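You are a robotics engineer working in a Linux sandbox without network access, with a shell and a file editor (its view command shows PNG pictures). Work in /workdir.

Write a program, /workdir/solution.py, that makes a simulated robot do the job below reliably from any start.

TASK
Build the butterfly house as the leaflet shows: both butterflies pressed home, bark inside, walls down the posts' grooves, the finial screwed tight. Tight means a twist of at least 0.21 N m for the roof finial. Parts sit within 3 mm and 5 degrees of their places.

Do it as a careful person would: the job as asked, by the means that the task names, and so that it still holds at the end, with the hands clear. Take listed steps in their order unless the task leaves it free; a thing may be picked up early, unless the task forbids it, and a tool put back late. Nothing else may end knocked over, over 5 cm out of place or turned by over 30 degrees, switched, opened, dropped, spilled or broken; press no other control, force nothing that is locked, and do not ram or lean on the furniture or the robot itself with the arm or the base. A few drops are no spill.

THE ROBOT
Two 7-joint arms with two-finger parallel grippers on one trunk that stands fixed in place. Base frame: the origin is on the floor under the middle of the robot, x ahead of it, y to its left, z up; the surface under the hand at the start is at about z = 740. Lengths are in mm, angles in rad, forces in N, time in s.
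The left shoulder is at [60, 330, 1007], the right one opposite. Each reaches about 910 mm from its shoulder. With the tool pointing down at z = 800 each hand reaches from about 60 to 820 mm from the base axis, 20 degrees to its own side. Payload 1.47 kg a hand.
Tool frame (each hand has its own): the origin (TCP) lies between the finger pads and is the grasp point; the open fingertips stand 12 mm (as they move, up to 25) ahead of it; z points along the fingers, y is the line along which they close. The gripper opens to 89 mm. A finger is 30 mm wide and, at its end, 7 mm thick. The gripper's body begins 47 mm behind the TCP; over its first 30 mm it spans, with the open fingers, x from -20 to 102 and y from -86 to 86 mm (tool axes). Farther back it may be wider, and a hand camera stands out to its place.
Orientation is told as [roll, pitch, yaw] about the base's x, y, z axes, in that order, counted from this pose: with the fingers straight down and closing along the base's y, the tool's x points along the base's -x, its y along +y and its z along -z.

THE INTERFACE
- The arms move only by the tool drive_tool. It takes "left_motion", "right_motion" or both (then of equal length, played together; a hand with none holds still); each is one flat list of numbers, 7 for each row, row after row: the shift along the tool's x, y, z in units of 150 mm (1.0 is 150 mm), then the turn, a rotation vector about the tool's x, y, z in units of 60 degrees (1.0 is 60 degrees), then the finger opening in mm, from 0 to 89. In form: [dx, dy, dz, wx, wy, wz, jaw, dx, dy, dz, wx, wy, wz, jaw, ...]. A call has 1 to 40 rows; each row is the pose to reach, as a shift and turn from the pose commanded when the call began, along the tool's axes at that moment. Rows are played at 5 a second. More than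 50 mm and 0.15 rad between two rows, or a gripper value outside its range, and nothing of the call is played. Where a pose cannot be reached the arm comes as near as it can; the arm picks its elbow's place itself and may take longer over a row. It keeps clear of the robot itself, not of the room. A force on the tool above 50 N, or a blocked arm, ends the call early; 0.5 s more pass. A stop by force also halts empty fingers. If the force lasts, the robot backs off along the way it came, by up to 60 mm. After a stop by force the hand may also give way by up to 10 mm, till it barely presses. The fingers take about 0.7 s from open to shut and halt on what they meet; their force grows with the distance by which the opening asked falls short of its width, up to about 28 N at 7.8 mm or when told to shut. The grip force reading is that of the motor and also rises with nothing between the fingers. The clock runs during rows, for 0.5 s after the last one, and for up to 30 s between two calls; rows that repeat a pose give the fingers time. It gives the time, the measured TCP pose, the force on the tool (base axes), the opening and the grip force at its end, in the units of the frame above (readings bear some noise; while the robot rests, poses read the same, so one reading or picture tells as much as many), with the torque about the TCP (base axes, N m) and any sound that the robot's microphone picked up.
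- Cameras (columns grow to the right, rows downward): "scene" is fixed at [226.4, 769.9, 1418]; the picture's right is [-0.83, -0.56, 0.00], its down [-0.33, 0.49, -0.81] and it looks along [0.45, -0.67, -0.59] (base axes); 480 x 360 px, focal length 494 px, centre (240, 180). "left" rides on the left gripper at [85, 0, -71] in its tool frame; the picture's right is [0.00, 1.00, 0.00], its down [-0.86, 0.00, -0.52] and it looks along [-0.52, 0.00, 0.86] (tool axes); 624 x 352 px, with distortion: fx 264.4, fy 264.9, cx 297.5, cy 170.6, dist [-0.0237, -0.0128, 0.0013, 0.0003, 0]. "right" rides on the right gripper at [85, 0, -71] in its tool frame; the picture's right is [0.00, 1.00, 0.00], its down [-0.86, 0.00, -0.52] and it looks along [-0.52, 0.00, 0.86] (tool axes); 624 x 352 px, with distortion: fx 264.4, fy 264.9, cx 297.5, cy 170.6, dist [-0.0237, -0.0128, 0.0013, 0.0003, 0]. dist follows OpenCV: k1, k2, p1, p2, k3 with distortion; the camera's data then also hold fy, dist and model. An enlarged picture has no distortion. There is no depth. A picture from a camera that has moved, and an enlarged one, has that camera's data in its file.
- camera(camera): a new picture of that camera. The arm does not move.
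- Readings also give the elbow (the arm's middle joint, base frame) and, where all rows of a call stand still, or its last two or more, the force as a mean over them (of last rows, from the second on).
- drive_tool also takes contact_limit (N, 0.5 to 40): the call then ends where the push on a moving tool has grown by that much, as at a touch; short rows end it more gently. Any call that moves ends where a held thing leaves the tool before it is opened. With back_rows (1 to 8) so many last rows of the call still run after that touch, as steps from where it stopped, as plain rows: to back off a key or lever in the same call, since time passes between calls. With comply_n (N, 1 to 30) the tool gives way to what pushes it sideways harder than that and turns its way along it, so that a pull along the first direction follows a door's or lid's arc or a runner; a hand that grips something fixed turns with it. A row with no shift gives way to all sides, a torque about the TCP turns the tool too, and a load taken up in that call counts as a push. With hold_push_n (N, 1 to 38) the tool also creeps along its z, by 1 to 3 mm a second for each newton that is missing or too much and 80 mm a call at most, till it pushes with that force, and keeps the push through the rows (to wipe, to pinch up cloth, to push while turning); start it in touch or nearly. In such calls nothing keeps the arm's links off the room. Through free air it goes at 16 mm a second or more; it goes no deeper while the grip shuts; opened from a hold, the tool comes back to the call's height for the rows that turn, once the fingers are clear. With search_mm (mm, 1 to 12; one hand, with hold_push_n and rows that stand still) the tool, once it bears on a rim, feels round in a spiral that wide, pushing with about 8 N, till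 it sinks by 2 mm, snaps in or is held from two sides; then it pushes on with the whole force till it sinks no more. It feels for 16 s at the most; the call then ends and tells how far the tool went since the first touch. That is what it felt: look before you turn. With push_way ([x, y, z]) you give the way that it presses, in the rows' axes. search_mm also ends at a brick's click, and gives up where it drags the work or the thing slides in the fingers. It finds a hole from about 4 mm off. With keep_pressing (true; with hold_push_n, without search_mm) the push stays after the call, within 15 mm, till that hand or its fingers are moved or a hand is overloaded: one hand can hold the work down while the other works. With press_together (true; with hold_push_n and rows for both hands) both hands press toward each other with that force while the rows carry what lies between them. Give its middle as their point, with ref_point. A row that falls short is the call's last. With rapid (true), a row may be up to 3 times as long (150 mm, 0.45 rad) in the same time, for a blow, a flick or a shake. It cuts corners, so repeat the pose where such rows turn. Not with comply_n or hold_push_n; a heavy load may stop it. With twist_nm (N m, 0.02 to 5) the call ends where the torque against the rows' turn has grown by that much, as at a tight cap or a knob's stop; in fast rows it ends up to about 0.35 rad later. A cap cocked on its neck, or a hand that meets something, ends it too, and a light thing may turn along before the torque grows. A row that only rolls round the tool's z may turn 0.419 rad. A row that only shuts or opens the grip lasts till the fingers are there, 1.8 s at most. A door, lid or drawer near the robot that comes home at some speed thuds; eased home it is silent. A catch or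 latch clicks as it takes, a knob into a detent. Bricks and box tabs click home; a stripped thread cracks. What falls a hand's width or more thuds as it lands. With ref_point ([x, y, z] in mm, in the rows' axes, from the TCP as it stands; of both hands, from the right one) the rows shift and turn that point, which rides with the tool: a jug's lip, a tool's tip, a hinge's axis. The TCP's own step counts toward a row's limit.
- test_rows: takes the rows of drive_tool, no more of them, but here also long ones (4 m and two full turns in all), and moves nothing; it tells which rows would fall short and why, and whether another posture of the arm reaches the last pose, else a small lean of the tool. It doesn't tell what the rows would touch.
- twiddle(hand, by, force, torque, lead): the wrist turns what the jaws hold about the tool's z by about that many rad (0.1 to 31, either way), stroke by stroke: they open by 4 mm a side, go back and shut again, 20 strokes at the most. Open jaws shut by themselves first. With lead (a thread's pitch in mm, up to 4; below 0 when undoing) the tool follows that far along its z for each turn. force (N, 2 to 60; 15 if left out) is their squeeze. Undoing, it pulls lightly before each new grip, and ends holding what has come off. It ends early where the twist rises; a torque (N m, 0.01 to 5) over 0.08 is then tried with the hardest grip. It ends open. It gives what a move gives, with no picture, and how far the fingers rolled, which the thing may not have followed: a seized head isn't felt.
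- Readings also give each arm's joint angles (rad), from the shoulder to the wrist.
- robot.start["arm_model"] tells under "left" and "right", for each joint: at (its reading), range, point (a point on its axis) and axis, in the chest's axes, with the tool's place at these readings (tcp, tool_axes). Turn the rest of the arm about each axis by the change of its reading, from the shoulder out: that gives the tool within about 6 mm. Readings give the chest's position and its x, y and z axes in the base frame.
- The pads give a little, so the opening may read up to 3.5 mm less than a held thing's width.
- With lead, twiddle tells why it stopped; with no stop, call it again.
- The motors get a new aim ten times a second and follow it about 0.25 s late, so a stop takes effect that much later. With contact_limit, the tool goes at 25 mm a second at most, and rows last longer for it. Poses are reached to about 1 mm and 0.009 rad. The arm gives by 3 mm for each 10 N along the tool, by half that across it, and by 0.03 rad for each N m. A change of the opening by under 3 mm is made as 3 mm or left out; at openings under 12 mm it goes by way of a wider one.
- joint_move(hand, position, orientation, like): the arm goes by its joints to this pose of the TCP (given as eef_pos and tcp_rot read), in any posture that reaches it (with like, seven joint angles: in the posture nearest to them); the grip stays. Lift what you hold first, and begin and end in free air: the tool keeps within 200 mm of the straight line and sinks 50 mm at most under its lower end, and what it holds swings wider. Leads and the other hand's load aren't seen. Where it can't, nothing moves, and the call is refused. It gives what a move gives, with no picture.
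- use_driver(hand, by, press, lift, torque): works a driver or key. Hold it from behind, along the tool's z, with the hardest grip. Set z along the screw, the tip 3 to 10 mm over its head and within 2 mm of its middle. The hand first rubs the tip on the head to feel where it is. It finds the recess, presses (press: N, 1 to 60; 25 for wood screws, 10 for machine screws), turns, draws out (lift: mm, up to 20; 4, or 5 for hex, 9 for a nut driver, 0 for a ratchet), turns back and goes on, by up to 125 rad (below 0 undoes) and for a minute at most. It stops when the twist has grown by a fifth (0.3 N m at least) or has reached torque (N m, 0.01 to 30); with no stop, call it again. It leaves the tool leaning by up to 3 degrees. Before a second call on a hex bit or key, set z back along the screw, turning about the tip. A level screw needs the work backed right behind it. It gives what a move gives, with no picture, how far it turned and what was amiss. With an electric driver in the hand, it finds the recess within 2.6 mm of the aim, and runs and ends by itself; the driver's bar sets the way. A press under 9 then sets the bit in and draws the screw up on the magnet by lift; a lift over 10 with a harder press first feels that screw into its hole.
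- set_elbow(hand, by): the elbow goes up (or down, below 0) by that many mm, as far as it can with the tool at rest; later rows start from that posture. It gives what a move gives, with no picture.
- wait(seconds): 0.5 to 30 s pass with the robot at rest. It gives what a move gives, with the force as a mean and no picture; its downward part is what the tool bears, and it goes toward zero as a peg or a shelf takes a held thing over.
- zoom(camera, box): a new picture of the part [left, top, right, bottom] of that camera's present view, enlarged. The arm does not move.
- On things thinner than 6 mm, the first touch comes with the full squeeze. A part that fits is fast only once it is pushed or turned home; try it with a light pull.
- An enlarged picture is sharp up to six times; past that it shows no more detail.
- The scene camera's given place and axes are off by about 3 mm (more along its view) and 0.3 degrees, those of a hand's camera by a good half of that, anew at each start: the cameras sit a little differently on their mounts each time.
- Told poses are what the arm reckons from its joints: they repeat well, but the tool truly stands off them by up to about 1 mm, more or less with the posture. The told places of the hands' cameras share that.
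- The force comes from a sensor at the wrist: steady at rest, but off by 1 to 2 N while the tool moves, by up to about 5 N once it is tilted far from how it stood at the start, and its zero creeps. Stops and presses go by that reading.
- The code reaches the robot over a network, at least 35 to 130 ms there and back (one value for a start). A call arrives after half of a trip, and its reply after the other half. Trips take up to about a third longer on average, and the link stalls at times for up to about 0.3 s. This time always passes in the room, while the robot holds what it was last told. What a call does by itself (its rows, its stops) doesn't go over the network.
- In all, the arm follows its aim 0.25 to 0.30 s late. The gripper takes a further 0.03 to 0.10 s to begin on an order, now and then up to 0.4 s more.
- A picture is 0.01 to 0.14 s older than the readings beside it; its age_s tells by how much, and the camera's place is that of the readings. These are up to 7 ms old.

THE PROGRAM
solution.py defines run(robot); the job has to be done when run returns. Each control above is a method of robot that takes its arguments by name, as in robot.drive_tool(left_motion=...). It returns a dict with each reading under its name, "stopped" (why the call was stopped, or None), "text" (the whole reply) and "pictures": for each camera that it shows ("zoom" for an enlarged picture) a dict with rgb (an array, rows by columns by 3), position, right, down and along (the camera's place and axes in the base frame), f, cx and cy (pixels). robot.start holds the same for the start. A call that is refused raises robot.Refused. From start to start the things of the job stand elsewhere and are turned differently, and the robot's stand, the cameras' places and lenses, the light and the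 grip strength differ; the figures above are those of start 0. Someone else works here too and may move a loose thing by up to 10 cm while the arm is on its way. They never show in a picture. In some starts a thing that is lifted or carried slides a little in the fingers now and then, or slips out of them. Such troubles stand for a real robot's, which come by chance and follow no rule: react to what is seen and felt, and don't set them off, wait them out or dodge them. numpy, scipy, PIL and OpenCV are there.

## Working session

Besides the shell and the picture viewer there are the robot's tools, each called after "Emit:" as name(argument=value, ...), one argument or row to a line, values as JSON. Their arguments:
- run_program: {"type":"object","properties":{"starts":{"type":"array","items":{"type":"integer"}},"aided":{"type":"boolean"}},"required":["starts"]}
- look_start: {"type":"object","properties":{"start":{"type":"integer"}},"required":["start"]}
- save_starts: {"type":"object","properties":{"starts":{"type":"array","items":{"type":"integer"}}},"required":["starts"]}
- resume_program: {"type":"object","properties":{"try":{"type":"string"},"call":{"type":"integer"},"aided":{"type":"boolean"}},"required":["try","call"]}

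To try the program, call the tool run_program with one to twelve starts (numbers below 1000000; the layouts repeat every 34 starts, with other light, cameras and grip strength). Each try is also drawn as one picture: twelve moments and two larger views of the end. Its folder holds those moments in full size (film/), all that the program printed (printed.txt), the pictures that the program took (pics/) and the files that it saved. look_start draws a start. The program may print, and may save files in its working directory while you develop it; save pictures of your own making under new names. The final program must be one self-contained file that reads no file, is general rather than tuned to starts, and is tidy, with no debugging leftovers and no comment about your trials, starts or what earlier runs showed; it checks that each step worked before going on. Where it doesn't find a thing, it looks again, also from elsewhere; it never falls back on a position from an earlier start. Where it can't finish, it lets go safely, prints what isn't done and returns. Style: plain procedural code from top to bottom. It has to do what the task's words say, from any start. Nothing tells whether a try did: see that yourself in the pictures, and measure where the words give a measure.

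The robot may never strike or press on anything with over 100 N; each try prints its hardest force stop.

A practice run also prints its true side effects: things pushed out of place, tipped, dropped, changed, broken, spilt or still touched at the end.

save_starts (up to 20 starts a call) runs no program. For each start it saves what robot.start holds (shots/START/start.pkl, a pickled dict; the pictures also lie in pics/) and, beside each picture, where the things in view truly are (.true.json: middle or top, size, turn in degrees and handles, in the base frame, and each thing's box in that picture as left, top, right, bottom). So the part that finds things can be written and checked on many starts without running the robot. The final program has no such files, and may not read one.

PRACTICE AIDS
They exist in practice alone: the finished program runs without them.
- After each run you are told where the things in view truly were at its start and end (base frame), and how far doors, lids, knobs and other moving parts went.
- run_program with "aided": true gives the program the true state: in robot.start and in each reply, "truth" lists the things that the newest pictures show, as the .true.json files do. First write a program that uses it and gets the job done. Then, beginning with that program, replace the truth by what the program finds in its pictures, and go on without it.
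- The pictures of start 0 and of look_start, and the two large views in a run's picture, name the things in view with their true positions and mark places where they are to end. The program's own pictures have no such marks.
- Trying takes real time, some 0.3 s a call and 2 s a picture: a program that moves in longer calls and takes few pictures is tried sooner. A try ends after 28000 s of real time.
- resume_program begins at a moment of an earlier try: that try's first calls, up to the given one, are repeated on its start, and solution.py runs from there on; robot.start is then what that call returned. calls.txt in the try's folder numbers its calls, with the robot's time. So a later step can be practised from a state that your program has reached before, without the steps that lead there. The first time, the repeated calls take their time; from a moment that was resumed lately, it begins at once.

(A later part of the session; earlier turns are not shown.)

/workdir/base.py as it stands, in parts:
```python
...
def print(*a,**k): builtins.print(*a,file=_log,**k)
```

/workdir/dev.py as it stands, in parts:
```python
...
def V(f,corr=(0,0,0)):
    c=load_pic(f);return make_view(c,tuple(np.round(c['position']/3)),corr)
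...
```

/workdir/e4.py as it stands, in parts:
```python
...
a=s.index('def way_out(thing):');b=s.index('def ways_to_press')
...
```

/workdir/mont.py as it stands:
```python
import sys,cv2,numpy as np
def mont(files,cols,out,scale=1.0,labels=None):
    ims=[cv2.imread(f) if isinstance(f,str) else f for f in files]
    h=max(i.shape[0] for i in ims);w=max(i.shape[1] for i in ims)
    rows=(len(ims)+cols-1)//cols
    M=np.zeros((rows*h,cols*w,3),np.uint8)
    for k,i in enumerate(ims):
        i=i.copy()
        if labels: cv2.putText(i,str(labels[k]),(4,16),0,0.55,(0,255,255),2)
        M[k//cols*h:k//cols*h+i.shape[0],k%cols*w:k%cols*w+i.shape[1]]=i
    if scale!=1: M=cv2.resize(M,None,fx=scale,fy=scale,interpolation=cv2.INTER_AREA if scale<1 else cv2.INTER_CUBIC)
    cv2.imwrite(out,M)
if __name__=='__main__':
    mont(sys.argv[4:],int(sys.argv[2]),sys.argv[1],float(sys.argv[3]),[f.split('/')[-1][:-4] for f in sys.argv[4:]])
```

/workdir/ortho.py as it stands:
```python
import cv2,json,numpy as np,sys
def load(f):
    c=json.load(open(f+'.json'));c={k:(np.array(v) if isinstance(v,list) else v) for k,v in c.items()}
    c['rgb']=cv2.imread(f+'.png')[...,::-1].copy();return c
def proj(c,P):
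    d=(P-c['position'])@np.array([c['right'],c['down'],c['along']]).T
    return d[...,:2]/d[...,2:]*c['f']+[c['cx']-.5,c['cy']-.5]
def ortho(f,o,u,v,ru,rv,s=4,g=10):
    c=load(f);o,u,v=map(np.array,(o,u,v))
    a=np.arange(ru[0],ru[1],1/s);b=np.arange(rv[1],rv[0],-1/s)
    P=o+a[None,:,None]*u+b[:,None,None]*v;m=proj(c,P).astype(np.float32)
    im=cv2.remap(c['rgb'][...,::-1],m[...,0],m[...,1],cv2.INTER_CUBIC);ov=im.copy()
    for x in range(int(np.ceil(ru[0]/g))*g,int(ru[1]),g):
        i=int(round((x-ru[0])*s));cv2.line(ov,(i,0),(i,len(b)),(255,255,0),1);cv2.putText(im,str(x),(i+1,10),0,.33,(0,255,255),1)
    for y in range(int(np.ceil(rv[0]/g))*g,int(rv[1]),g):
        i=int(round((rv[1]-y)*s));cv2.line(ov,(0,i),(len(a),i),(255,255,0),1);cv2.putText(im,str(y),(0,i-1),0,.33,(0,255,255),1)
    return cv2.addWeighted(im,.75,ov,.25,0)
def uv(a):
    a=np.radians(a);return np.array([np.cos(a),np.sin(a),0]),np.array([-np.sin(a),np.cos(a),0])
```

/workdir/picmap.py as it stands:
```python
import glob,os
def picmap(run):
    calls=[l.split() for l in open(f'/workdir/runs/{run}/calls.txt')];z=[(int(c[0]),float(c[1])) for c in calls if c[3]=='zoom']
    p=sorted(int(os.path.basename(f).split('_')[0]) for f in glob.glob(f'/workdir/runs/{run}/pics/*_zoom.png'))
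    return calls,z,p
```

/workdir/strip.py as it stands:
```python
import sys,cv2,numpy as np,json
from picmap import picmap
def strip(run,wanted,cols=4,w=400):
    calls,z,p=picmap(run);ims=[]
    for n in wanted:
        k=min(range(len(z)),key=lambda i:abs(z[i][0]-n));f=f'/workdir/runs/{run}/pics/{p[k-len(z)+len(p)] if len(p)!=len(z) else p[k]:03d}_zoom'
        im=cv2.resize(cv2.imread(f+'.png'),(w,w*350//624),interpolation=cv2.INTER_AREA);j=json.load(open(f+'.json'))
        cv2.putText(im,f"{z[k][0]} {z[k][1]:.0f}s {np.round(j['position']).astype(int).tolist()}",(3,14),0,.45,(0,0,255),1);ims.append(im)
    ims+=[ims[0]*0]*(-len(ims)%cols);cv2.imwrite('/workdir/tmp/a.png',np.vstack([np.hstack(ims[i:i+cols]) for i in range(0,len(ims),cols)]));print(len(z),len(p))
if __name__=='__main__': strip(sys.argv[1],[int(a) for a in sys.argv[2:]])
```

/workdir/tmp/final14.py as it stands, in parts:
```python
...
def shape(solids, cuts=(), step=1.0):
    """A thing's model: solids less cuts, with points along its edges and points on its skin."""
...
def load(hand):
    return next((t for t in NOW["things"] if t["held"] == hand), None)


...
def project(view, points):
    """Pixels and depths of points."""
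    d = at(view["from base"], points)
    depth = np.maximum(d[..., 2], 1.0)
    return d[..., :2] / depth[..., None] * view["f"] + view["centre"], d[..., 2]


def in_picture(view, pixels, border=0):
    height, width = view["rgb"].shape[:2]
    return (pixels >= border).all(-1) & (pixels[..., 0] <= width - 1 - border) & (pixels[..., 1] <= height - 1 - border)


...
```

```bash
cd /workdir && python strip.py 038_start88 1451 1452 1473 1474 1475 1476 1477 1478 1479 1480 1485 1486 1487 1488 1577 1579 1580 1626 1627 1673; sed -n 60,130p dev.py; sed -n 195,290p dev.py
```

```text
1079 1079
    c=np.mean([T[:3,3] for T in W],0);o['wall rack']=yawed(np.arctan2(d[1],d[0])/DEG-np.arctan2(100,-104)/DEG,(*c[:2],740))
    P=sorted(P,key=lambda T:T[1,3]);d=(P[-1]-P[0])[:3,3];c=np.mean([T[:3,3] for T in P],0);o['post rack']=yawed(np.arctan2(d[1],d[0])/DEG,(*c[:2],740))
    d=(B[1]-B[0])[:3,3];o['bark rack']=yawed(np.arctan2(d[1],d[0])/DEG,(*B[0][:2,3],740))@pose((91,0,0))
    return o
ALL=("leaflet","floor","wall rack","bark rack","post rack","roof","side wall","side wall","back wall","front wall","post","post","post","post","bark","bark","orange butterfly","blue butterfly","cup","finial")
def versus(thing,tr):
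    "distance of the middle and angle to the nearest true pose"
    k=thing['kind'];c=[T for j,T in tr if j==k]
    if not c or thing['pose'] is None: return (0,0)
    m=SHAPES[k]['middle'];T=thing['pose'];U=min(c,key=lambda U:norm(at(U,m)-at(T,m)))
    n={'roof':4,'cup':72,'bark':2,'post rack':2,'wall rack':2}.get(k,2 if 'wall' in k else 1)
    return norm(at(U,m)-at(T,m)),(min(apart(U,T@yawed(360*i/n))[1] for i in range(n)) if k!='finial' else abs(np.arccos(T[2,2])-np.arccos(U[2,2]))/DEG)
def world(tr):
    "things from a truth list"
    NOW['things']=[];tr=[true_pose(t) for t in tr if t['name'] in KIND];R={}
    for k,T in true_racks(tr).items(): R[k]=add_thing(k);R[k]['pose']=T@pose((0,2.5,0)) if k=='wall rack' else T
    add_thing('leaflet',pose((868,0,740)))
    for k,T in tr:
        t=add_thing(k);seat_in(t,R.get('wall rack' if k in WALLS else k+' rack'),T)
LOGF=[None]
def log(*a):
    if LOGF[0] is None: LOGF[0]=open('log.txt','w')
    print('%6.1f'%NOW['read']['t'],*a,file=LOGF[0],flush=True)
def start_no(): return int(os.path.basename(os.getcwd()).split('start')[1]) if 'start' in os.getcwd() else int(os.environ.get('START',0))
def status(h):
    r=NOW['read'];return f"{h[0]} at {ypr(tool(h))[:3].round(1)} gap {r[h+'_finger_gap']} f {r[h+'_ft_force']} m {r[h+'_moment']}"
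STD=('t','text','pictures','truth','stopped','chest position','chest axes')
TRUTH={};COUNT=[0]
def spy(pictures=True):
    "log calls and fits; save overlays"
    g=globals();_order=g['order'];_fit=g['fit_edges']
    def order(control,**a):
        r=_order(control,**a);COUNT[0]+=1
        if r.get('truth'): TRUTH['now']=r['truth']
        if control!='zoom':
            h=a.get('hand') or ('left' if 'left_motion' in a else 'right' if 'right_motion' in a else TRUTH.get('hand','left'));TRUTH['hand']=h
            ex={k:v for k,v in r.items() if k not in STD and not k.startswith(('left_','right_','stopped')) and 'joints allow' not in k}
            log('#%d'%COUNT[0],control[:5],{k:v for k,v in a.items() if 'motion' not in k and k not in('hand','position','orientation','like','push_way')} or '',status(h),(r.get('stopped') or '').split(':')[-1][:45],ex or '')
        return r
    def fit_edges(model,T0,errors,views,blockers,about=None,searches=1):
        f=_fit(model,T0,errors,views,blockers,about,searches);who=sys._getframe(1);name=who.f_code.co_name
        if name=='<listcomp>' or name=='<genexpr>': who=sys._getframe(2);name=who.f_code.co_name
        if name=='fit_anew': who=sys._getframe(2);name=who.f_code.co_name
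        if name in('refit','refit_held','is_gone','side_view','let_go','leans'):
            th=who.f_locals.get('thing') or who.f_locals['base'];k=th['kind'];tr=[true_pose(t) for t in TRUTH.get('now',[]) if KIND.get(t['name'])==k];d=''
            if tr:
                m=SHAPES[k]['middle'];U=min((T for _,T in tr),key=lambda U:norm(at(U,m)-at(f['pose'],m)));d='vs truth %s'%(at(f['pose'],m)-at(U,m)).round(1)
            n=COUNT[0];log('   FIT',name,k,'m%.2f'%f['match'],'len%d'%f['length'],'moved %.1f mm %.1f deg'%apart(T0,f['pose']),ypr(f['pose']).round(1),'err',error_at(f,f['pose'][:3,3]).round(2),d)
            if pictures:
                os.makedirs('fits',exist_ok=True)
                pickle.dump(dict(kind=k,T0=T0,fit=f,errors=errors,about=about,views=[{a:b for a,b in v.items() if a not in('smooth','shares','blockers')}|dict(bl=[(b[1],len(b[0])) for b in v['blockers']]) for v in views],things=[(t['kind'],t['pose'] if not t['held'] else tool(t['held'])@t['grip'],t is th,t['base'] is th) for t in NOW['things']]),open(f'fits/{n:04d}_{name}_{k.replace(" ","")}.pkl','wb'))
                cv2.imwrite(f'fits/{n:04d}_{name}_{k.replace(" ","")}.jpg',np.vstack([draw(v,[(model,f['pose'])],blockers) for v in views]),[1,85])
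        return f
    g['order']=order;g['fit_edges']=fit_edges
def gauge():
    for h in HANDS:
        set_gap(h,89);e=mount_error(take_view(h,(130,200,470,352)));log('mount',h,e)
        if e is not None: NOW['mount'][h]=e

def sheet(run,names,cols=2,out='tmp/a.png',scale=1):
    "names: 'prefix:index' of overlay strips"
    ims=[]
    for n in names:
        n,_,i=n.partition(':');f=sorted(_g.glob(f'/workdir/runs/{run}/fits/*{n}*.jpg'))[0];im=cv2.imread(f);k=im.shape[0]//350
        ims+=[im[350*j:350*j+350] for j in ([int(c) for c in i] if i else range(k)) if j<k]
    ims+=[ims[0]*0]*(-len(ims)%cols)
    im=np.vstack([np.hstack(ims[i:i+cols]) for i in range(0,len(ims),cols)]);cv2.imwrite('/workdir/'+out,cv2.resize(im,None,fx=scale,fy=scale,interpolation=cv2.INTER_AREA))
def rec(run,name):
    "a saved fit: kind, T0, fit, views, things"
    r=pickle.load(open(sorted(_g.glob(f'/workdir/runs/{run}/fits/*{name}*.pkl'))[0],'rb'))
    for v in r['views']:
    log('VERDICT seen',len(SEEN),'of 15; off:',[v for v in SEEN.values() if norm(np.array(v[1]))>2.2 or v[2]>2])
# ---- fault injection (practice only): the fingers are opened in the middle of a carry, to try the recovery
class GiveUp(BaseException): pass
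def truth_of(kind,near=None):
    c=[t for t in TRUTH.get('now',[]) if KIND.get(t['name'])==kind]
    return [(np.round(t['centre']).astype(int).tolist(),'tilt',t['tilt'],'yaw',t['yaw']) for t in c]
def snapshot():
    th=NOW['things'];idx=lambda b:next(i for i,t in enumerate(th) if t is b)
    return [dict({k:v for k,v in t.items() if k!='base'},base=None if t['base'] is None else idx(t['base'])) for t in th]
def restore(snap):
    NOW['things']=[dict(t) for t in snap]
    for t in NOW['things']: t['base']=None if t['base'] is None else NOW['things'][t['base']]
def save_case(tag):
    tiles={}
    for h in HANDS:
        tiles[h]=[]
        for x0,y0,w,hh in [(45,0,510,288)]+[(x,y,178,100) for x in (0,149,298,446) for y in (0,84,168,252)]:
            v=take_view(h,(x0,y0,x0+w,y0+hh));tiles[h].append(dict(jpg=cv2.imencode('.jpg',v['rgb'],[1,95])[1],**{k:v[k] for k in('f','centre','eye','from base')}))
    order('camera',camera='scene')
    pickle.dump(dict(things=snapshot(),tiles=tiles,truth=TRUTH.get('now'),now={k:NOW[k] for k in('mount','wood','gap','aim','gauged')},read={k:v for k,v in NOW['read'].items() if k not in('pictures','truth')}),open(f'case_{tag}.pkl','wb'))
def inject(chance,seed=0,most=6,cases=True):
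    g=globals();rng=np.random.default_rng(start_no()+1000*seed);S=dict(rows=None,n=0,case=False,notfound=0)
    _play,_carry,_find,_work=g['play'],g['carry'],g['find'],g['work_on']
    def carry(thing,way):
        k=thing['kind'];p=chance.get(k,chance.get('wall',0) if k in WALLS else chance.get('butterfly',0) if k in BUTTERFLIES else 0)
        d=norm((tool(way['hand'])-way['pose']@inv(thing['grip']))[:3,3])
        S['rows']=int(rng.uniform(0,1)*(d/20+6)) if rng.random()<p and S['n']<most and thing.get('drops',0)<1 else None
        try: return _carry(thing,way)
        finally: S['rows']=None
    def play(hand,poses,**o):
        th=load(hand)
        if S['rows'] is None or not th or sys._getframe(1).f_code.co_name!='travel': return _play(hand,poses,**o)
        if S['rows']>=len(poses): S['rows']-=len(poses);return _play(hand,poses,**o)
        k=S['rows'];S['rows']=None;S['n']+=1;S['case']=cases;th['drops']=th.get('drops',0)+1
        part=list(poses[:k+3]);gaps=[0]*k+[min(89,th['grasp']['width']+12)]*3
        rows=[float(v) for T,gp in zip(part,gaps) for s in [inv(NOW['aim'][hand])@T] for v in (*s[:3,3]/150,*rotvec(s)/(60*DEG),gp)]
        order('drive_tool',**{hand+'_motion':rows});NOW['aim'][hand]=tool(hand);set_gap(hand,min(89,th['grasp']['width']+12));order('wait',seconds=2);set_gap(hand,0)
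        r=order('camera',camera='scene');cv2.imwrite(f'drop{S["n"]}.jpg',order('zoom',camera='scene',box=[60.,20.,420.,290.])['pictures']['zoom']['rgb'][...,::-1])
        log('NOTE DROP',S['n'],th['kind'],'from',at(tool(hand)@th['grip'],SHAPES[th['kind']]['middle']).round(),'truth',truth_of(th['kind']));true_seats('drop')
        return False
    def find(thing,views,*a):
        if S['case']: S['case']=False;save_case(S['n'])
        return _find(thing,views,*a)
    def work_on(seats,floor,troubles):
        if troubles>=7 or S['notfound']>=2:
            S['notfound']=0;th=next((t for t in lost()+NOW['things'] if t['kind'] in [s[0] for s in seats] and not t['done'] and (t['pose'] is None or t.get('drops'))),None) or next(t for t in NOW['things'] if t['kind'] in [s[0] for s in seats] and not t['done'])
            order('camera',camera='scene');log('NOTE GIVE UP',th['kind'],truth_of(th['kind']));raise GiveUp(th)
        try: r=_work(seats,floor,troubles);S['notfound']=0;return r
        except Trouble as e: S['notfound']=(S['notfound']+1)*str(e).startswith('not found');raise
    _build=g['build']
    def build():
        while True:
            try: return _build()
            except GiveUp as e:
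                th=e.args[0]
                if th['kind'] in('floor','post','roof','finial'): return
                if th['held']: put_down(th)
                step=next(s for s in STEPS if any(x[0]==th['kind'] for x in s));x=next(x for x in open_seats(step,things_of('floor')[0]) if x[0]==th['kind'])
                step[:]=[y for y in step if y is not x];th['drops']=9
                NOW['things']=[t for t in NOW['things'] if t is not th or t['pose'] is not None]
    g.update(play=play,carry=carry,find=find,work_on=work_on,build=build)
def state_of(run,name=''):
    "the noted things as they were at the last saved fit (with this prefix)"
    r=pickle.load(open(sorted(_g.glob(f'/workdir/runs/{run}/fits/{name}*.pkl'))[-1],'rb'));NOW['things']=[]
    for k,T,me,member in r['things']: add_thing(k,T)
    for t in NOW['things']:
        if t['kind'] not in ('leaflet','floor',*SEATS) and t['pose'] is not None:
            settle_in(t,t['pose']);t['done']=bool(t['base']) and t['base']['kind']=='floor'
    return things_of('floor')[0]
def resume_state(run,name=''):
    "practice only: go on with the notes of an earlier try"
    g=globals();_b=g['begin']
    def begin(robot):
        _b(robot);fl=state_of(run%start_no(),name);NOW['site']=fl['pose']
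        for t in NOW['things']:
            if t['pose'] is not None and not t['base'] and t['kind'] in LONG: lose(t)
        look_for_lost()
    g['begin']=begin
def only_floor(lean):
    "practice only: site the floor with this lean, then stop"
    HANDLES['floor']=[(c,a,w,[x for x in l if abs(x[0])==lean]) for c,a,w,l in HANDLES['floor']];g=globals();_m=g['make_move']
    def make_move(*a): NOW['vain searches']=9
    g['make_move']=make_move
def state63():
    g=globals();_b=g['begin'];_m=g['make_move']
    def begin(robot):
        _b(robot);fl=built(63,yawed(89,(578,26,740)),2)
        for t,x in zip(things_of('post'),[x for x in STEPS[2] if not (at(fl['pose'],x[1][:3,3])[:2]>fl['pose'][:2,3]).all()]): set_pose(t,fl['pose']@x[1]);note_done(t,x,fl)
        lose(things_of('post')[3]);things_of('post')[3]['was']=pose((700,-20,760));look_for_lost()
    def make_move(seats,floor):
        if seats[0][0] in WALLS: NOW['vain searches']=9
        else: _m(seats,floor)
    _w=g['way_out']
    def way_out(t): r=_w(t);log('NOTE way out',r);return r
    g.update(begin=begin,make_move=make_move,way_out=way_out)
```

View /workdir/tmp/a.png

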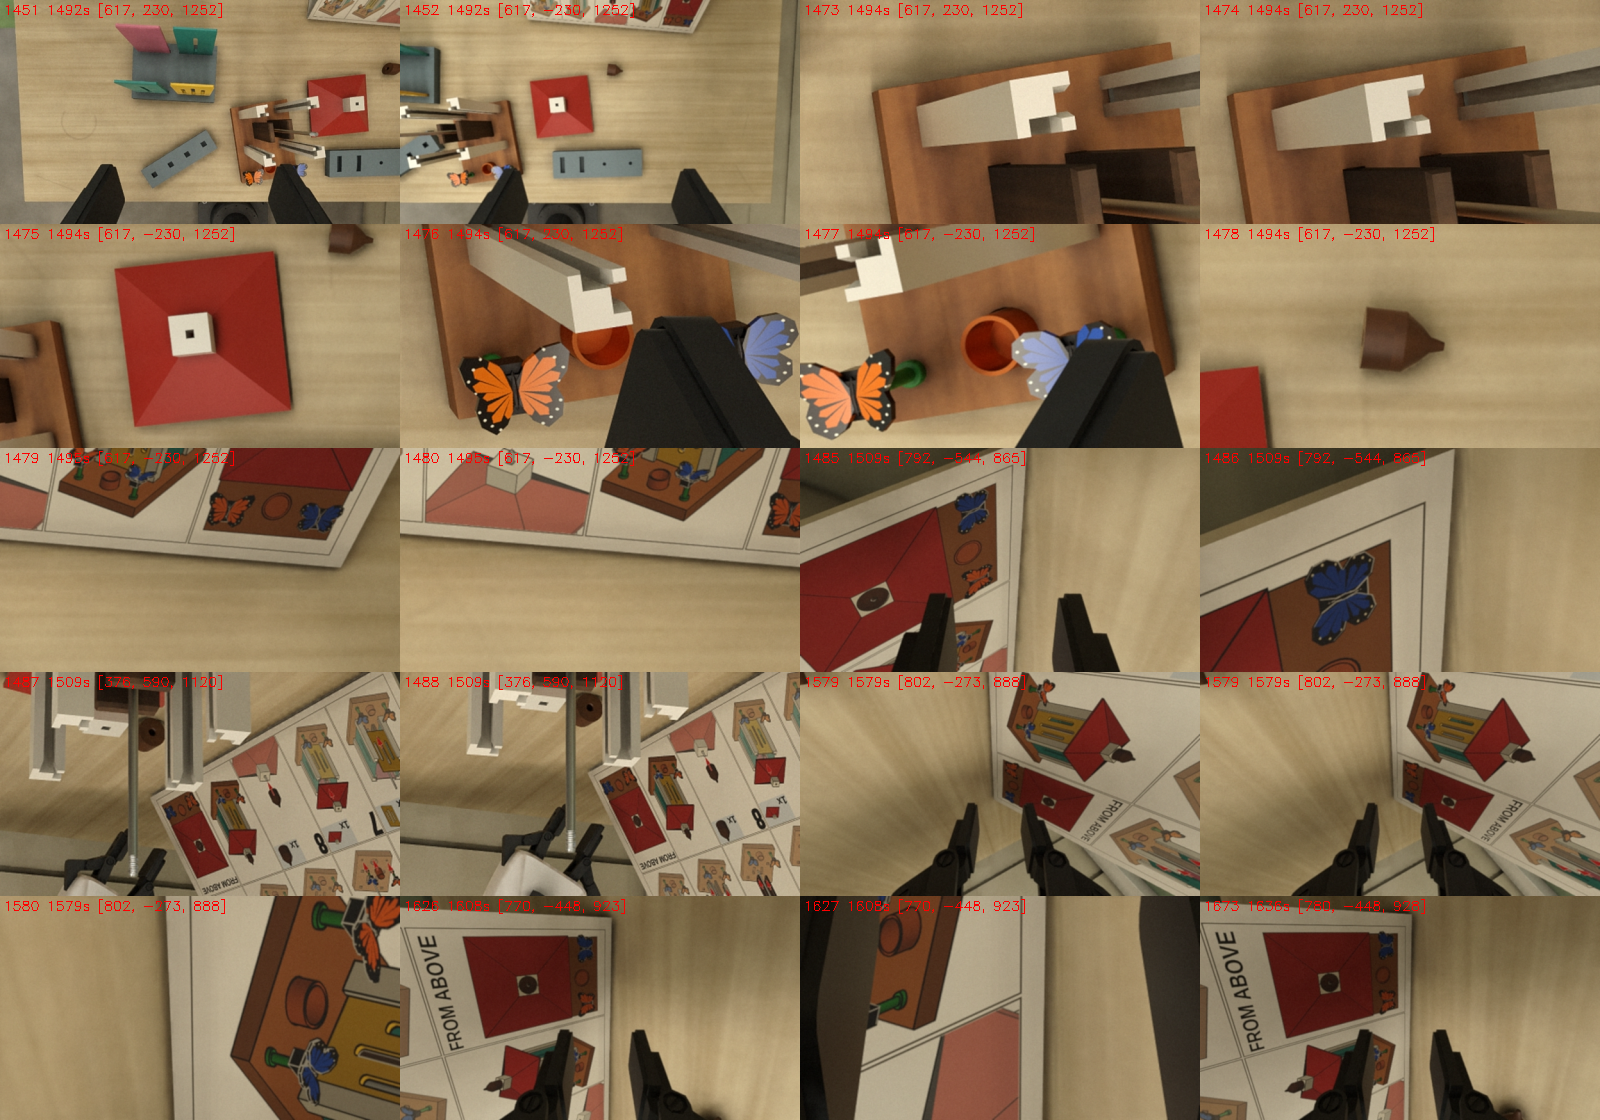

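```bash
cd /workdir && sed -n 1,58p dev.py; sed -n 171,192p dev.py; grep -n "leaflet" src/*.py | cut -c1-220; python - <<'E'
import json,glob
for n in range(34):
    names=set()
    for f in glob.glob(f'shots/{n}/pics/*.true.json'):
        j=json.load(open(f));L=j if isinstance(j,list) else j.get('things',j)
        for t in L:
            if 'leaf' in t['name']: print(n,t);break
    if n>1:break
E
ls runs/*/case_*.pkl | wc -l; cat mock.py | head -60
```

```text
import sys,os,json,time
sys.path.insert(0,'/workdir')
import glob as _g
for _f in sorted(_g.glob(os.environ.get('SRC','/workdir/src')+'/*.py')): exec(compile(open(_f).read(),_f,'exec'))
from ortho import load as load_pic
from mont import mont
np.set_printoptions(precision=2,suppress=True,linewidth=170)
def V(f,corr=(0,0,0)):
    c=load_pic(f);return make_view(c,tuple(np.round(c['position']/3)),corr)
def draw(view,items,blockers=[],scale=1,im=None):
    im=cv2.resize(view['rgb'][...,::-1],None,fx=scale,fy=scale,interpolation=cv2.INTER_CUBIC) if im is None else im
    for model,T in items:
        p,px,n,l=visible_edges(model,T,view,blockers+view['blockers'],most=900)
        if not len(p): continue
        w,s=edge_peaks(view,px,n,7);ok=(s*np.exp(-.5*(w/1.2)**2)).max(1)>.3
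        for q,o in zip(px,ok): cv2.circle(im,tuple(np.rint(((q+.5)*scale-.5)*8).astype(int)),5,(0,255,0) if o else (255,0,255),-1,cv2.LINE_AA,3)
    return im
def ypr(T):
    return np.r_[T[:3,3],Rotation.from_matrix(T[:3,:3]).as_euler('ZYX')/DEG]
import pickle
SURV=[0,4,5,6,9,17,22,27,32]
def survey_data(s):
    vs,tr=pickle.load(open(f'/workdir/runs/011_start{s}/views.pkl','rb'))
    for v in vs:
        v['smooth']=cv2.GaussianBlur(v['rgb'].astype(np.float32),(0,0),0.7);v['blockers']=[(gripper_solids(round(v['gap']))[:-3],v['tool'],1.5)]
    return vs,tr
def remount(v,corr):
    C=shifted(inv(v['from base']),inv(v['from base'])[:3,:3]@corr);return dict(v,eye=C[:3,3],**{'from base':inv(C)})
KIND={'butterfly house floor':'floor','grooved corner post':'post','plain back wall':'back wall','one-slot side wall':'side wall','three-slot front wall':'front wall','bark strip':'bark','butterfly house roof':'roof','copper nectar cup':'cup','roof finial':'finial','orange stem butterfly':'orange butterfly','blue stem butterfly':'blue butterfly'}
def true_pose(t):
    k=KIND[t['name']];c=np.array(t['centre'])
    mid={'floor':(0,-33,122),'post':(0,0,80.5),'bark':(0,0,62.5),'roof':(0,0,34.5),'cup':(0,0,14),'finial':(0,0,20)}.get(k,(0,0,74.5) if 'wall' in k else (0,2,29.5))
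    R=rot(Z*(t['yaw']+(90 if k=='bark' else 0))*DEG)
    if 'butterfly' in k or t['tilt']>30: R=R@rot(X*t['tilt']*DEG)
    T=pose(c,R)@pose(-np.array(mid))
    if k in('floor','roof','cup') and t['tilt']==0 and abs(T[2,3]-740)<1.1: T[2,3]=740
    return k,T
@functools.cache
def tiles_of(s):
    vs,tr=survey_data(s);o={}
    for h in HANDS:
        c=mount_error([v for v in vs if v['hand']==h and v['tag']=='cal'][0])
        o[h]=[remount(v,c) for v in vs if v['hand']==h and v['tag'] in('full','tile','cal')]
    return o,[true_pose(t) for t in tr]
def ortho_m(views,T,ru,rv,s=3,g=10):
    a=np.arange(ru[0],ru[1],1/s);b=np.arange(rv[1],rv[0],-1/s)
    P=at(T,np.stack(np.broadcast_arrays(a[None],b[:,None],0.),-1));im=np.zeros(P.shape[:2]+(3,),np.uint8)
    for v in sorted(views,key=lambda v:v['f']):
        px=project(v,P)[0];ok=in_picture(v,px);im[ok]=cv2.remap(v['rgb'][...,::-1],px.astype(np.float32),None,cv2.INTER_CUBIC)[ok]
    ov=im.copy()
    for x in range(int(np.ceil(ru[0]/g))*g,int(ru[1]),g):
        i=int(round((x-ru[0])*s));cv2.line(ov,(i,0),(i,len(b)),(255,255,0),1)
        if x%(2*g)==0: cv2.putText(im,str(x),(i+1,10),0,.33,(0,0,255),1)
    for y in range(int(np.ceil(rv[0]/g))*g,int(rv[1]),g):
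        i=int(round((rv[1]-y)*s));cv2.line(ov,(0,i),(len(a),i),(255,255,0),1);cv2.putText(im,str(y),(0,i-1),0,.33,(0,0,255),1)
    return cv2.addWeighted(im,.75,ov,.25,0)
def true_racks(tr):
    W=[T for k,T in tr if 'wall' in k];P=[T for k,T in tr if k=='post'];B=sorted([T for k,T in tr if k=='bark'],key=lambda T:-T[1,3]);o={}
def built(start,P,upto=7):
    "the world of a layout with the house built on a floor at P"
    from truths import truth
    world(truth(start%34));fl=things_of('floor')[0];fl['pose']=P;NOW['site']=P
    for step in STEPS[:upto]:
        for x in step:
            t=[t for t in things_of(x[0]) if not t['done']][0];set_pose(t,P@x[1]);note_done(t,x,fl)
    return fl
SEEN={}
def true_seats(tag):
    "log how far the parts in the house truly are from their seats"
    tr=[(t,*true_pose(t)) for t in TRUTH.get('now',[]) if t['name'] in KIND];F=[T for t,k,T in tr if k=='floor']
    if not F: return
    o=[]
    for i,(k,S,_) in enumerate(x for step in STEPS for x in step):
        m=(0,0,36) if k in BUTTERFLIES else SHAPES[k]['middle']
        c=[(at(inv(F[0]),t['centre'])-at(S,(0,2,29.5) if k in BUTTERFLIES else m),t['tilt']) for t,j,T in tr if j==k]
        if c:
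            d,tilt=min(c,key=lambda c:norm(c[0]))
            if norm(d)<25: SEEN[i]=(k,d.round(1).tolist(),tilt,round(NOW['read']['t']))
            if 2.2<norm(d)<25 or norm(d)<25 and tilt>2: o.append(SEEN[i][:3])
    if o: log('TRUE',tag,o)
src/a_shapes.py:1:"""Builds the butterfly house that the leaflet shows.
src/a_shapes.py:213:    "leaflet": shape([solid([(x + 0.5 * up, y, 0.866 * up) for x in (0, 200) for y in (-900, 900) for up in (0, 310)],
src/a_shapes.py:265:# The leaflet's steps. A seat: the kind of part, its pose on the floor and how deep it goes in.
src/d_robot.py:151:    things = [t for t in obstacles() if t["kind"] != "leaflet"]
src/d_robot.py:226:            for t in obstacles(*but) if t["kind"] != "leaflet"] \
src/e_find.py:241:        others = obstacles(thing, *members(thing), *things_of("leaflet"))
src/e_find.py:343:            if thing["pose"] is not None and not (thing["held"] or thing["kind"] == "leaflet" or settled):
src/h_build.py:299:    """Works through the leaflet, for as long as it gets on."""
src/h_build.py:320:    add_thing("leaflet", pose((LEAFLET, 0, TABLE)))
25
"kinematic stand-in for smoke tests"
import pickle,sys,runpy,os
import dev as D
import numpy as np
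from scipy.spatial.transform import Rotation
class Robot:
    class Refused(Exception): pass
    def __init__(s,n=0):
        s.start=pickle.load(open(f'/workdir/shots/{n}/start.pkl','rb'));s.r=dict(s.start);s.q={h:np.array(s.start[h+'_joint angles']) for h in D.HANDS}
    def out(s,**k):
        for h in D.HANDS:
            T=D.forward(h,s.q[h])[7];s.r[h+'_eef_pos']=T[:3,3].tolist();s.r[h+'_tcp_rot']=Rotation.from_matrix(T[:3,:3]@D.DOWN).as_euler('xyz').tolist();s.r[h+'_joint angles']=s.q[h].tolist()
        return dict(s.r,**k)
    def joint_move(s,hand,position,orientation,like):
        s.r['t']+=.7+np.abs(s.q[hand]-like).max();s.q[hand]=np.array(like);return s.out()
    def twiddle(s,**k): return s.out(stopped='tight',text='')
    def wait(s,seconds):
        s.r['t']+=seconds;return s.out()
    def drive_tool(s,**k):
        for h in D.HANDS:
            if h+'_motion' in k:
                rows=np.reshape(k[h+'_motion'],(-1,7));T0=D.forward(h,s.q[h])[7];assert len(rows)<=40
                for r in rows:
                    s.q[h]=D.follow(h,s.q[h][None],T0@D.pose(r[:3]*150,D.rot(r[3:6]*60*D.DEG)))[0];s.r[h+'_finger_gap']=r[6] or D.NOW.get('w',0);s.r['t']+=.2
                assert np.isfinite(s.q[h]).all()
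        return s.out(**(dict(heard='snap') if sys._getframe(3).f_code.co_name=='glide' and sys._getframe(4).f_code.co_name=='push_home' or sys._getframe(4).f_code.co_name=='glide' and sys._getframe(5).f_code.co_name=='push_home' else {}))
    def zoom(s,camera,box):
        T=D.forward(camera,s.q[camera])[7]@D.CAMERA;k=624/(box[2]-box[0])
        return s.out(pictures=dict(zoom=dict(rgb=np.full((350,624,3),128,np.uint8),position=T[:3,3],right=T[:3,0],down=T[:3,1],along=T[:3,2],f=264.4*k,cx=(297.5-box[0])*k,cy=(170.6-box[1])*k)))
class SurveyRobot(Robot):
    "zooms are made from the saved tiles (first station only)"
    def __init__(s,n):
        super().__init__(n);s.vs=D.survey_data(n)[0];s.zooms=0
        for h in D.HANDS: s.r[h+'_finger_gap']=[v for v in s.vs if v['hand']==h][0]['gap']
    def out(s,**k):
        r=super().out(**k)
        for h in D.HANDS:
            T=[v for v in s.vs if v['hand']==h][0]['tool']
            if D.norm(T[:3,3]-r[h+'_eef_pos'])<4: r[h+'_eef_pos']=T[:3,3].tolist();r[h+'_tcp_rot']=Rotation.from_matrix(T[:3,:3]@D.DOWN).as_euler('xyz').tolist()
        return r
    def zoom(s,camera,box):
        s.zooms+=1;vs=[v for v in s.vs if v['hand']==camera and v['tag']!='park'];C=D.inv(vs[0]['from base'])
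        if D.norm(D.forward(camera,s.q[camera])[7][:3,3]-vs[0]['tool'][:3,3])>4: return super().zoom(camera,box)
        if tuple(box)==(130,200,470,352):
            v=vs[-1];return s.out(pictures=dict(zoom=dict(rgb=v['rgb'],position=C[:3,3],right=C[:3,0],down=C[:3,1],along=C[:3,2],f=v['f'],cx=v['centre'][0]+.5,cy=v['centre'][1]+.5)))
        c=(np.reshape(box,(2,2))-(297.5,170.6))/264.4;u=c.copy()
        for _ in range(8): r2=(u**2).sum(1,keepdims=True);u=c/(1-.0237*r2-.0128*r2**2)
        f=min(624/(u[1,0]-u[0,0]),350/(u[1,1]-u[0,1]));cc=np.array([312,175])-u.mean(0)*f
        xy=(np.stack(np.meshgrid(np.arange(624)+.5,np.arange(350)+.5),-1)-cc)/f;im=np.zeros((350,624,3),np.uint8)
        for v in sorted(vs,key=lambda v:v['f']):
            px=xy*v['f']+v['centre'];ok=D.in_picture(v,px);src=v['rgb'] if v['f']<1.5*f else D.cv2.GaussianBlur(v['rgb'],(0,0),.6*v['f']/f)
            im[ok]=D.cv2.remap(src,px.astype(np.float32),None,D.cv2.INTER_CUBIC)[ok]
        return s.out(pictures=dict(zoom=dict(rgb=im,position=C[:3,3],right=C[:3,0],down=C[:3,1],along=C[:3,2],f=f,cx=cc[0],cy=cc[1])))
if __name__=='__main__':
    os.chdir('/workdir/tmp')
    for n in sys.argv[1:] or [0]: runpy.run_path('/workdir/solution.py')['run'](Robot(int(n)))
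```

```bash
cd /workdir && cat > case88.py <<'E'
"makes an offline case of a station visit of run 038/88"
import dev as D,numpy as np,cv2,json,pickle,sys
from picmap import picmap
from scipy.spatial.transform import Rotation
run='038_start88';calls,z,p=picmap(run)
def pic(n):
    k=[c for c,_ in z].index(n);return f'/workdir/runs/{run}/pics/{p[k]:03d}_zoom'
def view(n): return D.V(pic(n)+'.png') if False else D.V(pic(n))
if __name__=='__main__':
    v=view(1479)
    for px in ((5,141),(300,168),(530,186)):
        ray=np.r_[(np.array(px)-v['centre'])/v['f'],1]@v['from base'][:3,:3];print(px,v['eye']+ray*(740-v['eye'][2])/ray[2])
    v=view(1480)
    for px in ((5,132),(620,172)):
        ray=np.r_[(np.array(px)-v['centre'])/v['f'],1]@v['from base'][:3,:3];print(px,v['eye']+ray*(740-v['eye'][2])/ray[2])
E
cat ortho.py | head -12; python case88.py; sed -n 205,300p src/a_shapes.py
```

```text
import cv2,json,numpy as np,sys
def load(f):
    c=json.load(open(f+'.json'));c={k:(np.array(v) if isinstance(v,list) else v) for k,v in c.items()}
    c['rgb']=cv2.imread(f+'.png')[...,::-1].copy();return c
def proj(c,P):
    d=(P-c['position'])@np.array([c['right'],c['down'],c['along']]).T
    return d[...,:2]/d[...,2:]*c['f']+[c['cx']-.5,c['cy']-.5]
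def ortho(f,o,u,v,ru,rv,s=4,g=10):
    c=load(f);o,u,v=map(np.array,(o,u,v))
    a=np.arange(ru[0],ru[1],1/s);b=np.arange(rv[1],rv[0],-1/s)
    P=o+a[None,:,None]*u+b[:,None,None]*v;m=proj(c,P).astype(np.float32)
    im=cv2.remap(c['rgb'][...,::-1],m[...,0],m[...,1],cv2.INTER_CUBIC);ov=im.copy()
(5, 141) [ 864.55 -280.21  740.  ]
(300, 168) [ 854.69 -388.49  740.  ]
(530, 186) [ 848.08 -473.01  740.  ]
(5, 132) [ 870.38 -210.33  740.  ]
(620, 172) [ 857.16 -412.51  740.  ]
    "finial": shape([lathe([(0, 14.3), (20, 14.3), (26, 10), (33, 3.8)], "walnut", sides=32),
                     lathe([(33, 3.8), (40, 2)], "walnut", sides=16)], [lathe([(0, 3.5), (12, 3.5)])], 0.6),
    "orange butterfly": butterfly_shape("orange", (17.5, 0.7),
                                        [(22.8, 7.5), (24.7, 16), (21.9, 20.1), (13, 18.1), (4.3, 10.6)],
                                        [(19.9, -5), (18.5, -12.7), (12, -17.8), (5.9, -14.5), (2.2, -8)]),
    "blue butterfly": butterfly_shape("blue", (15.2, 0.1),
                                      [(20, 1.5), (23.9, 7), (23, 13.3), (17.7, 17.2), (9.7, 16.4), (3.9, 11.4)],
                                      [(19.9, -4.5), (19.4, -11), (13.4, -15.7), (6.4, -14.1), (2.3, -8)]),
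    "leaflet": shape([solid([(x + 0.5 * up, y, 0.866 * up) for x in (0, 200) for y in (-900, 900) for up in (0, 310)],
                            "paper")], step=50),
    "post rack": rack_shape(200, 56, [slot(x, 0, 13, 13, (8, 20)) for x in POST_SEATS]),
    "wall rack": rack_shape(210, 140, [slot(x, y, 82.5, 7.2, (6, 20)) for x, y in WALL_SEATS]),
    "bark rack": rack_shape(230, 70, [slot(x, 0, 11.5, 41.5, (8, 20)) for x in BARK_SEATS]
                            + [lathe([(8, 4.7), (20, 4.7)], centre=(x, 0)) for x in STEM_SEATS]),
    "haze": shape([box((380, 1100), (-900, 900), (700, 985), "paper")], step=200),
    "wrist": shape([taper([(-250, 52, 52), (-150, 45, 45)], "ivory")], step=10),
    "hand": shape([box((-58, 108), (-86, 86), (-150, -45), "black"), box((-20, 20), (-64, 64), (-45, 25), "black")], step=10),
    "whirl": shape([lathe([(25, 36), (-58, 75)], "black"), lathe([(-58, 115), (-150, 115)], "black")], step=10),
    "forearm": shape([taper([(-330, 55, 55), (50, 55, 55)], "ivory", (-15, 0))], step=10),
}


def tip_reach(gap):
    """How far the fingertips stand ahead of the TCP at this opening."""
    return np.sqrt(52 ** 2 - (gap / 2 - 9) ** 2) - 26.5


def finger_solids(gap):
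    """Pads, their backs and the linkage, in the tool's frame."""
    half, tip = gap / 2, tip_reach(gap)
    elbow = [np.interp(gap, (0, 10, 30, 60, 89), v) for v in ((52, 57.5, 66, 77.5, 86), (-39.5, -42, -49, -58, -71))]
    pieces = [[(x, half + y, tip + z) for x, z in ((-16, -42), (16, -42), (-16, -3), (16, -3), (-13, 0), (13, 0))
               for y in (0, 6.6)],
              [(x, half + y, tip + z) for x, z in ((-8.5, -42), (8.5, -42), (-8.5, -15), (8.5, -15), (-4, -10.3), (4, -10.3))
               for y in (6.6, 13.4)],
              [(x, y, z) for x in (-15, 15) for y, z in ((half + 2, tip - 42), (half + 16, tip - 42), (10, -55), (40, -55))],
              [(x, y, z) for x in (-8, 8) for y, z in ((half + 16, tip - 42), (elbow[0], elbow[1] + 4),
                                                       (elbow[0], elbow[1] - 4), (40, elbow[1] - 26))]]
    return [solid(np.array(p) * (1, side, 1), "black") for p in pieces for side in (-1, 1)]


# ---------------------------------------------------------------- the things of the job

WALLS = ("side wall", "back wall", "front wall")
BUTTERFLIES = ("orange butterfly", "blue butterfly")
SMALL = ("cup", "finial", *BUTTERFLIES)
REVERSIBLE = ("bark", *WALLS)
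LONG = ("post", *REVERSIBLE)
SYMMETRY = {**dict.fromkeys(REVERSIBLE, 2), "roof": 4, "cup": 12, "finial": 12}
# For each rack: the kinds that a seat takes, and where such a part sits.
SEATS = {"post rack": [(("post",), pose((x, 0, 9))) for x in POST_SEATS],
         "wall rack": [(WALLS, pose((x, y, 6.5))) for x, y in WALL_SEATS],
         "bark rack": [(("bark",), yawed(90, (x, 0, 8))) for x in BARK_SEATS]
         + [(BUTTERFLIES, pose((x, 0, 9))) for x in STEM_SEATS]}
STOCK = {"wall rack": ["side wall", "front wall", "back wall", "side wall"], "bark rack": ["bark"] * 2, "post rack": ["post"] * 4}
BIG = ("floor", "roof", *SEATS)
# How a loose part may rest: its tilt and its roll about its own axis.
RESTS = {"cup": ((0, 0), (90, 0), (180, 0)), "finial": ((91, 0), (0, 0), (122, 0)),
         "post": ((90, 0), (0, 0)), "bark": ((90, 0), (90, 90), (0, 0)), **dict.fromkeys(WALLS, ((90, 0), (90, 90), (0, 0))),
         **dict.fromkeys(BUTTERFLIES, ((80, 0), (75, 180), (70, 90), (70, -90), (180, 0)))}
# The leaflet's steps. A seat: the kind of part, its pose on the floor and how deep it goes in.
STEPS = (
    [("cup", pose((0, -98, 8)), 12), ("orange butterfly", pose((-52, -108, 9.5)), 11), ("blue butterfly", pose((52, -108, 9.5)), 11)],
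    [("bark", yawed(90, (x, 0, 8)), 12) for x in (-19, 19)],
    [("post", yawed(yaw) @ pose((-45, -45, 9)), 11) for yaw in (0, 90, 180, 270)],
    [("side wall", yawed(90, (x, 0, 20)), 150) for x in (-45, 45)] + [("back wall", pose((0, 45, 20)), 150)],
    [("front wall", pose((0, -45, 20)), 150)],
    [("roof", pose((0, 0, 163)), 81)],
    [("finial", pose((0, 0, 233)), 11)],
)
NOW = {}


def add_thing(kind, T=None, base=None, seat=None):
    NOW["things"].append(dict(kind=kind, pose=T, base=base, seat=seat, held=None, done=False, was=None,
                              failed=(), sunk=0, drags=0, stranded=0))
    return NOW["things"][-1]


def things_of(*kinds):
    return [t for t in NOW["things"] if t["kind"] in kinds]


def members(base):
    return [t for t in NOW["things"] if base is not None and t["base"] is base]


def obstacles(*but):
    return [t for t in NOW["things"] if t["pose"] is not None and not (t["base"] or t)["held"] and not t["held"]
            and not any(t is b for b in but)]


def load(hand):
    return next((t for t in NOW["things"] if t["held"] == hand), None)
```

```bash
cd /workdir && cat > leaf.py <<'E'
"top views of the leaflet's foot in every layout, from the first overviews of the unaided runs"
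import dev as D,numpy as np,cv2,glob,json,os
rows={}
for d in sorted(glob.glob('runs/03[3478]_start*')):
    n=int(d.split('start')[1])%34
    if n in rows: continue
    fs=sorted(glob.glob(d+'/pics/*_zoom.json'),key=lambda f:int(os.path.basename(f).split('_')[0]))[:6]
    vs=[D.V(f[:-5]) for f in fs];vs=[v for v in vs if v['f']<340 and v['eye'][2]>1200]
    ys=np.arange(600,-600,-2.);xs=np.arange(930,810,-2.)
    P=np.stack(np.broadcast_arrays(xs[:,None],ys[None],740.),-1);im=np.zeros(P.shape[:2]+(3,),np.uint8)
    for v in vs:
        px=D.project(v,P)[0];ok=D.in_picture(v,px)&((P[...,1]*v['eye'][1]>0));im[ok]=cv2.remap(v['rgb'][...,::-1],px.astype(np.float32),None,cv2.INTER_LINEAR)[ok]
    im[31,::6]=(0,0,255);im[45,::6]=(255,0,0);cv2.putText(im,str(n),(2,55),0,.5,(0,0,255),1);rows[n]=im
ims=[rows[k] for k in sorted(rows)];ims+=[ims[0]*0]*(-len(ims)%2)
cv2.imwrite('tmp/a.png',np.vstack([np.hstack(ims[i:i+2]) for i in range(0,len(ims),2)]));print(len(rows))
E
python leaf.py
```

```text
34
```

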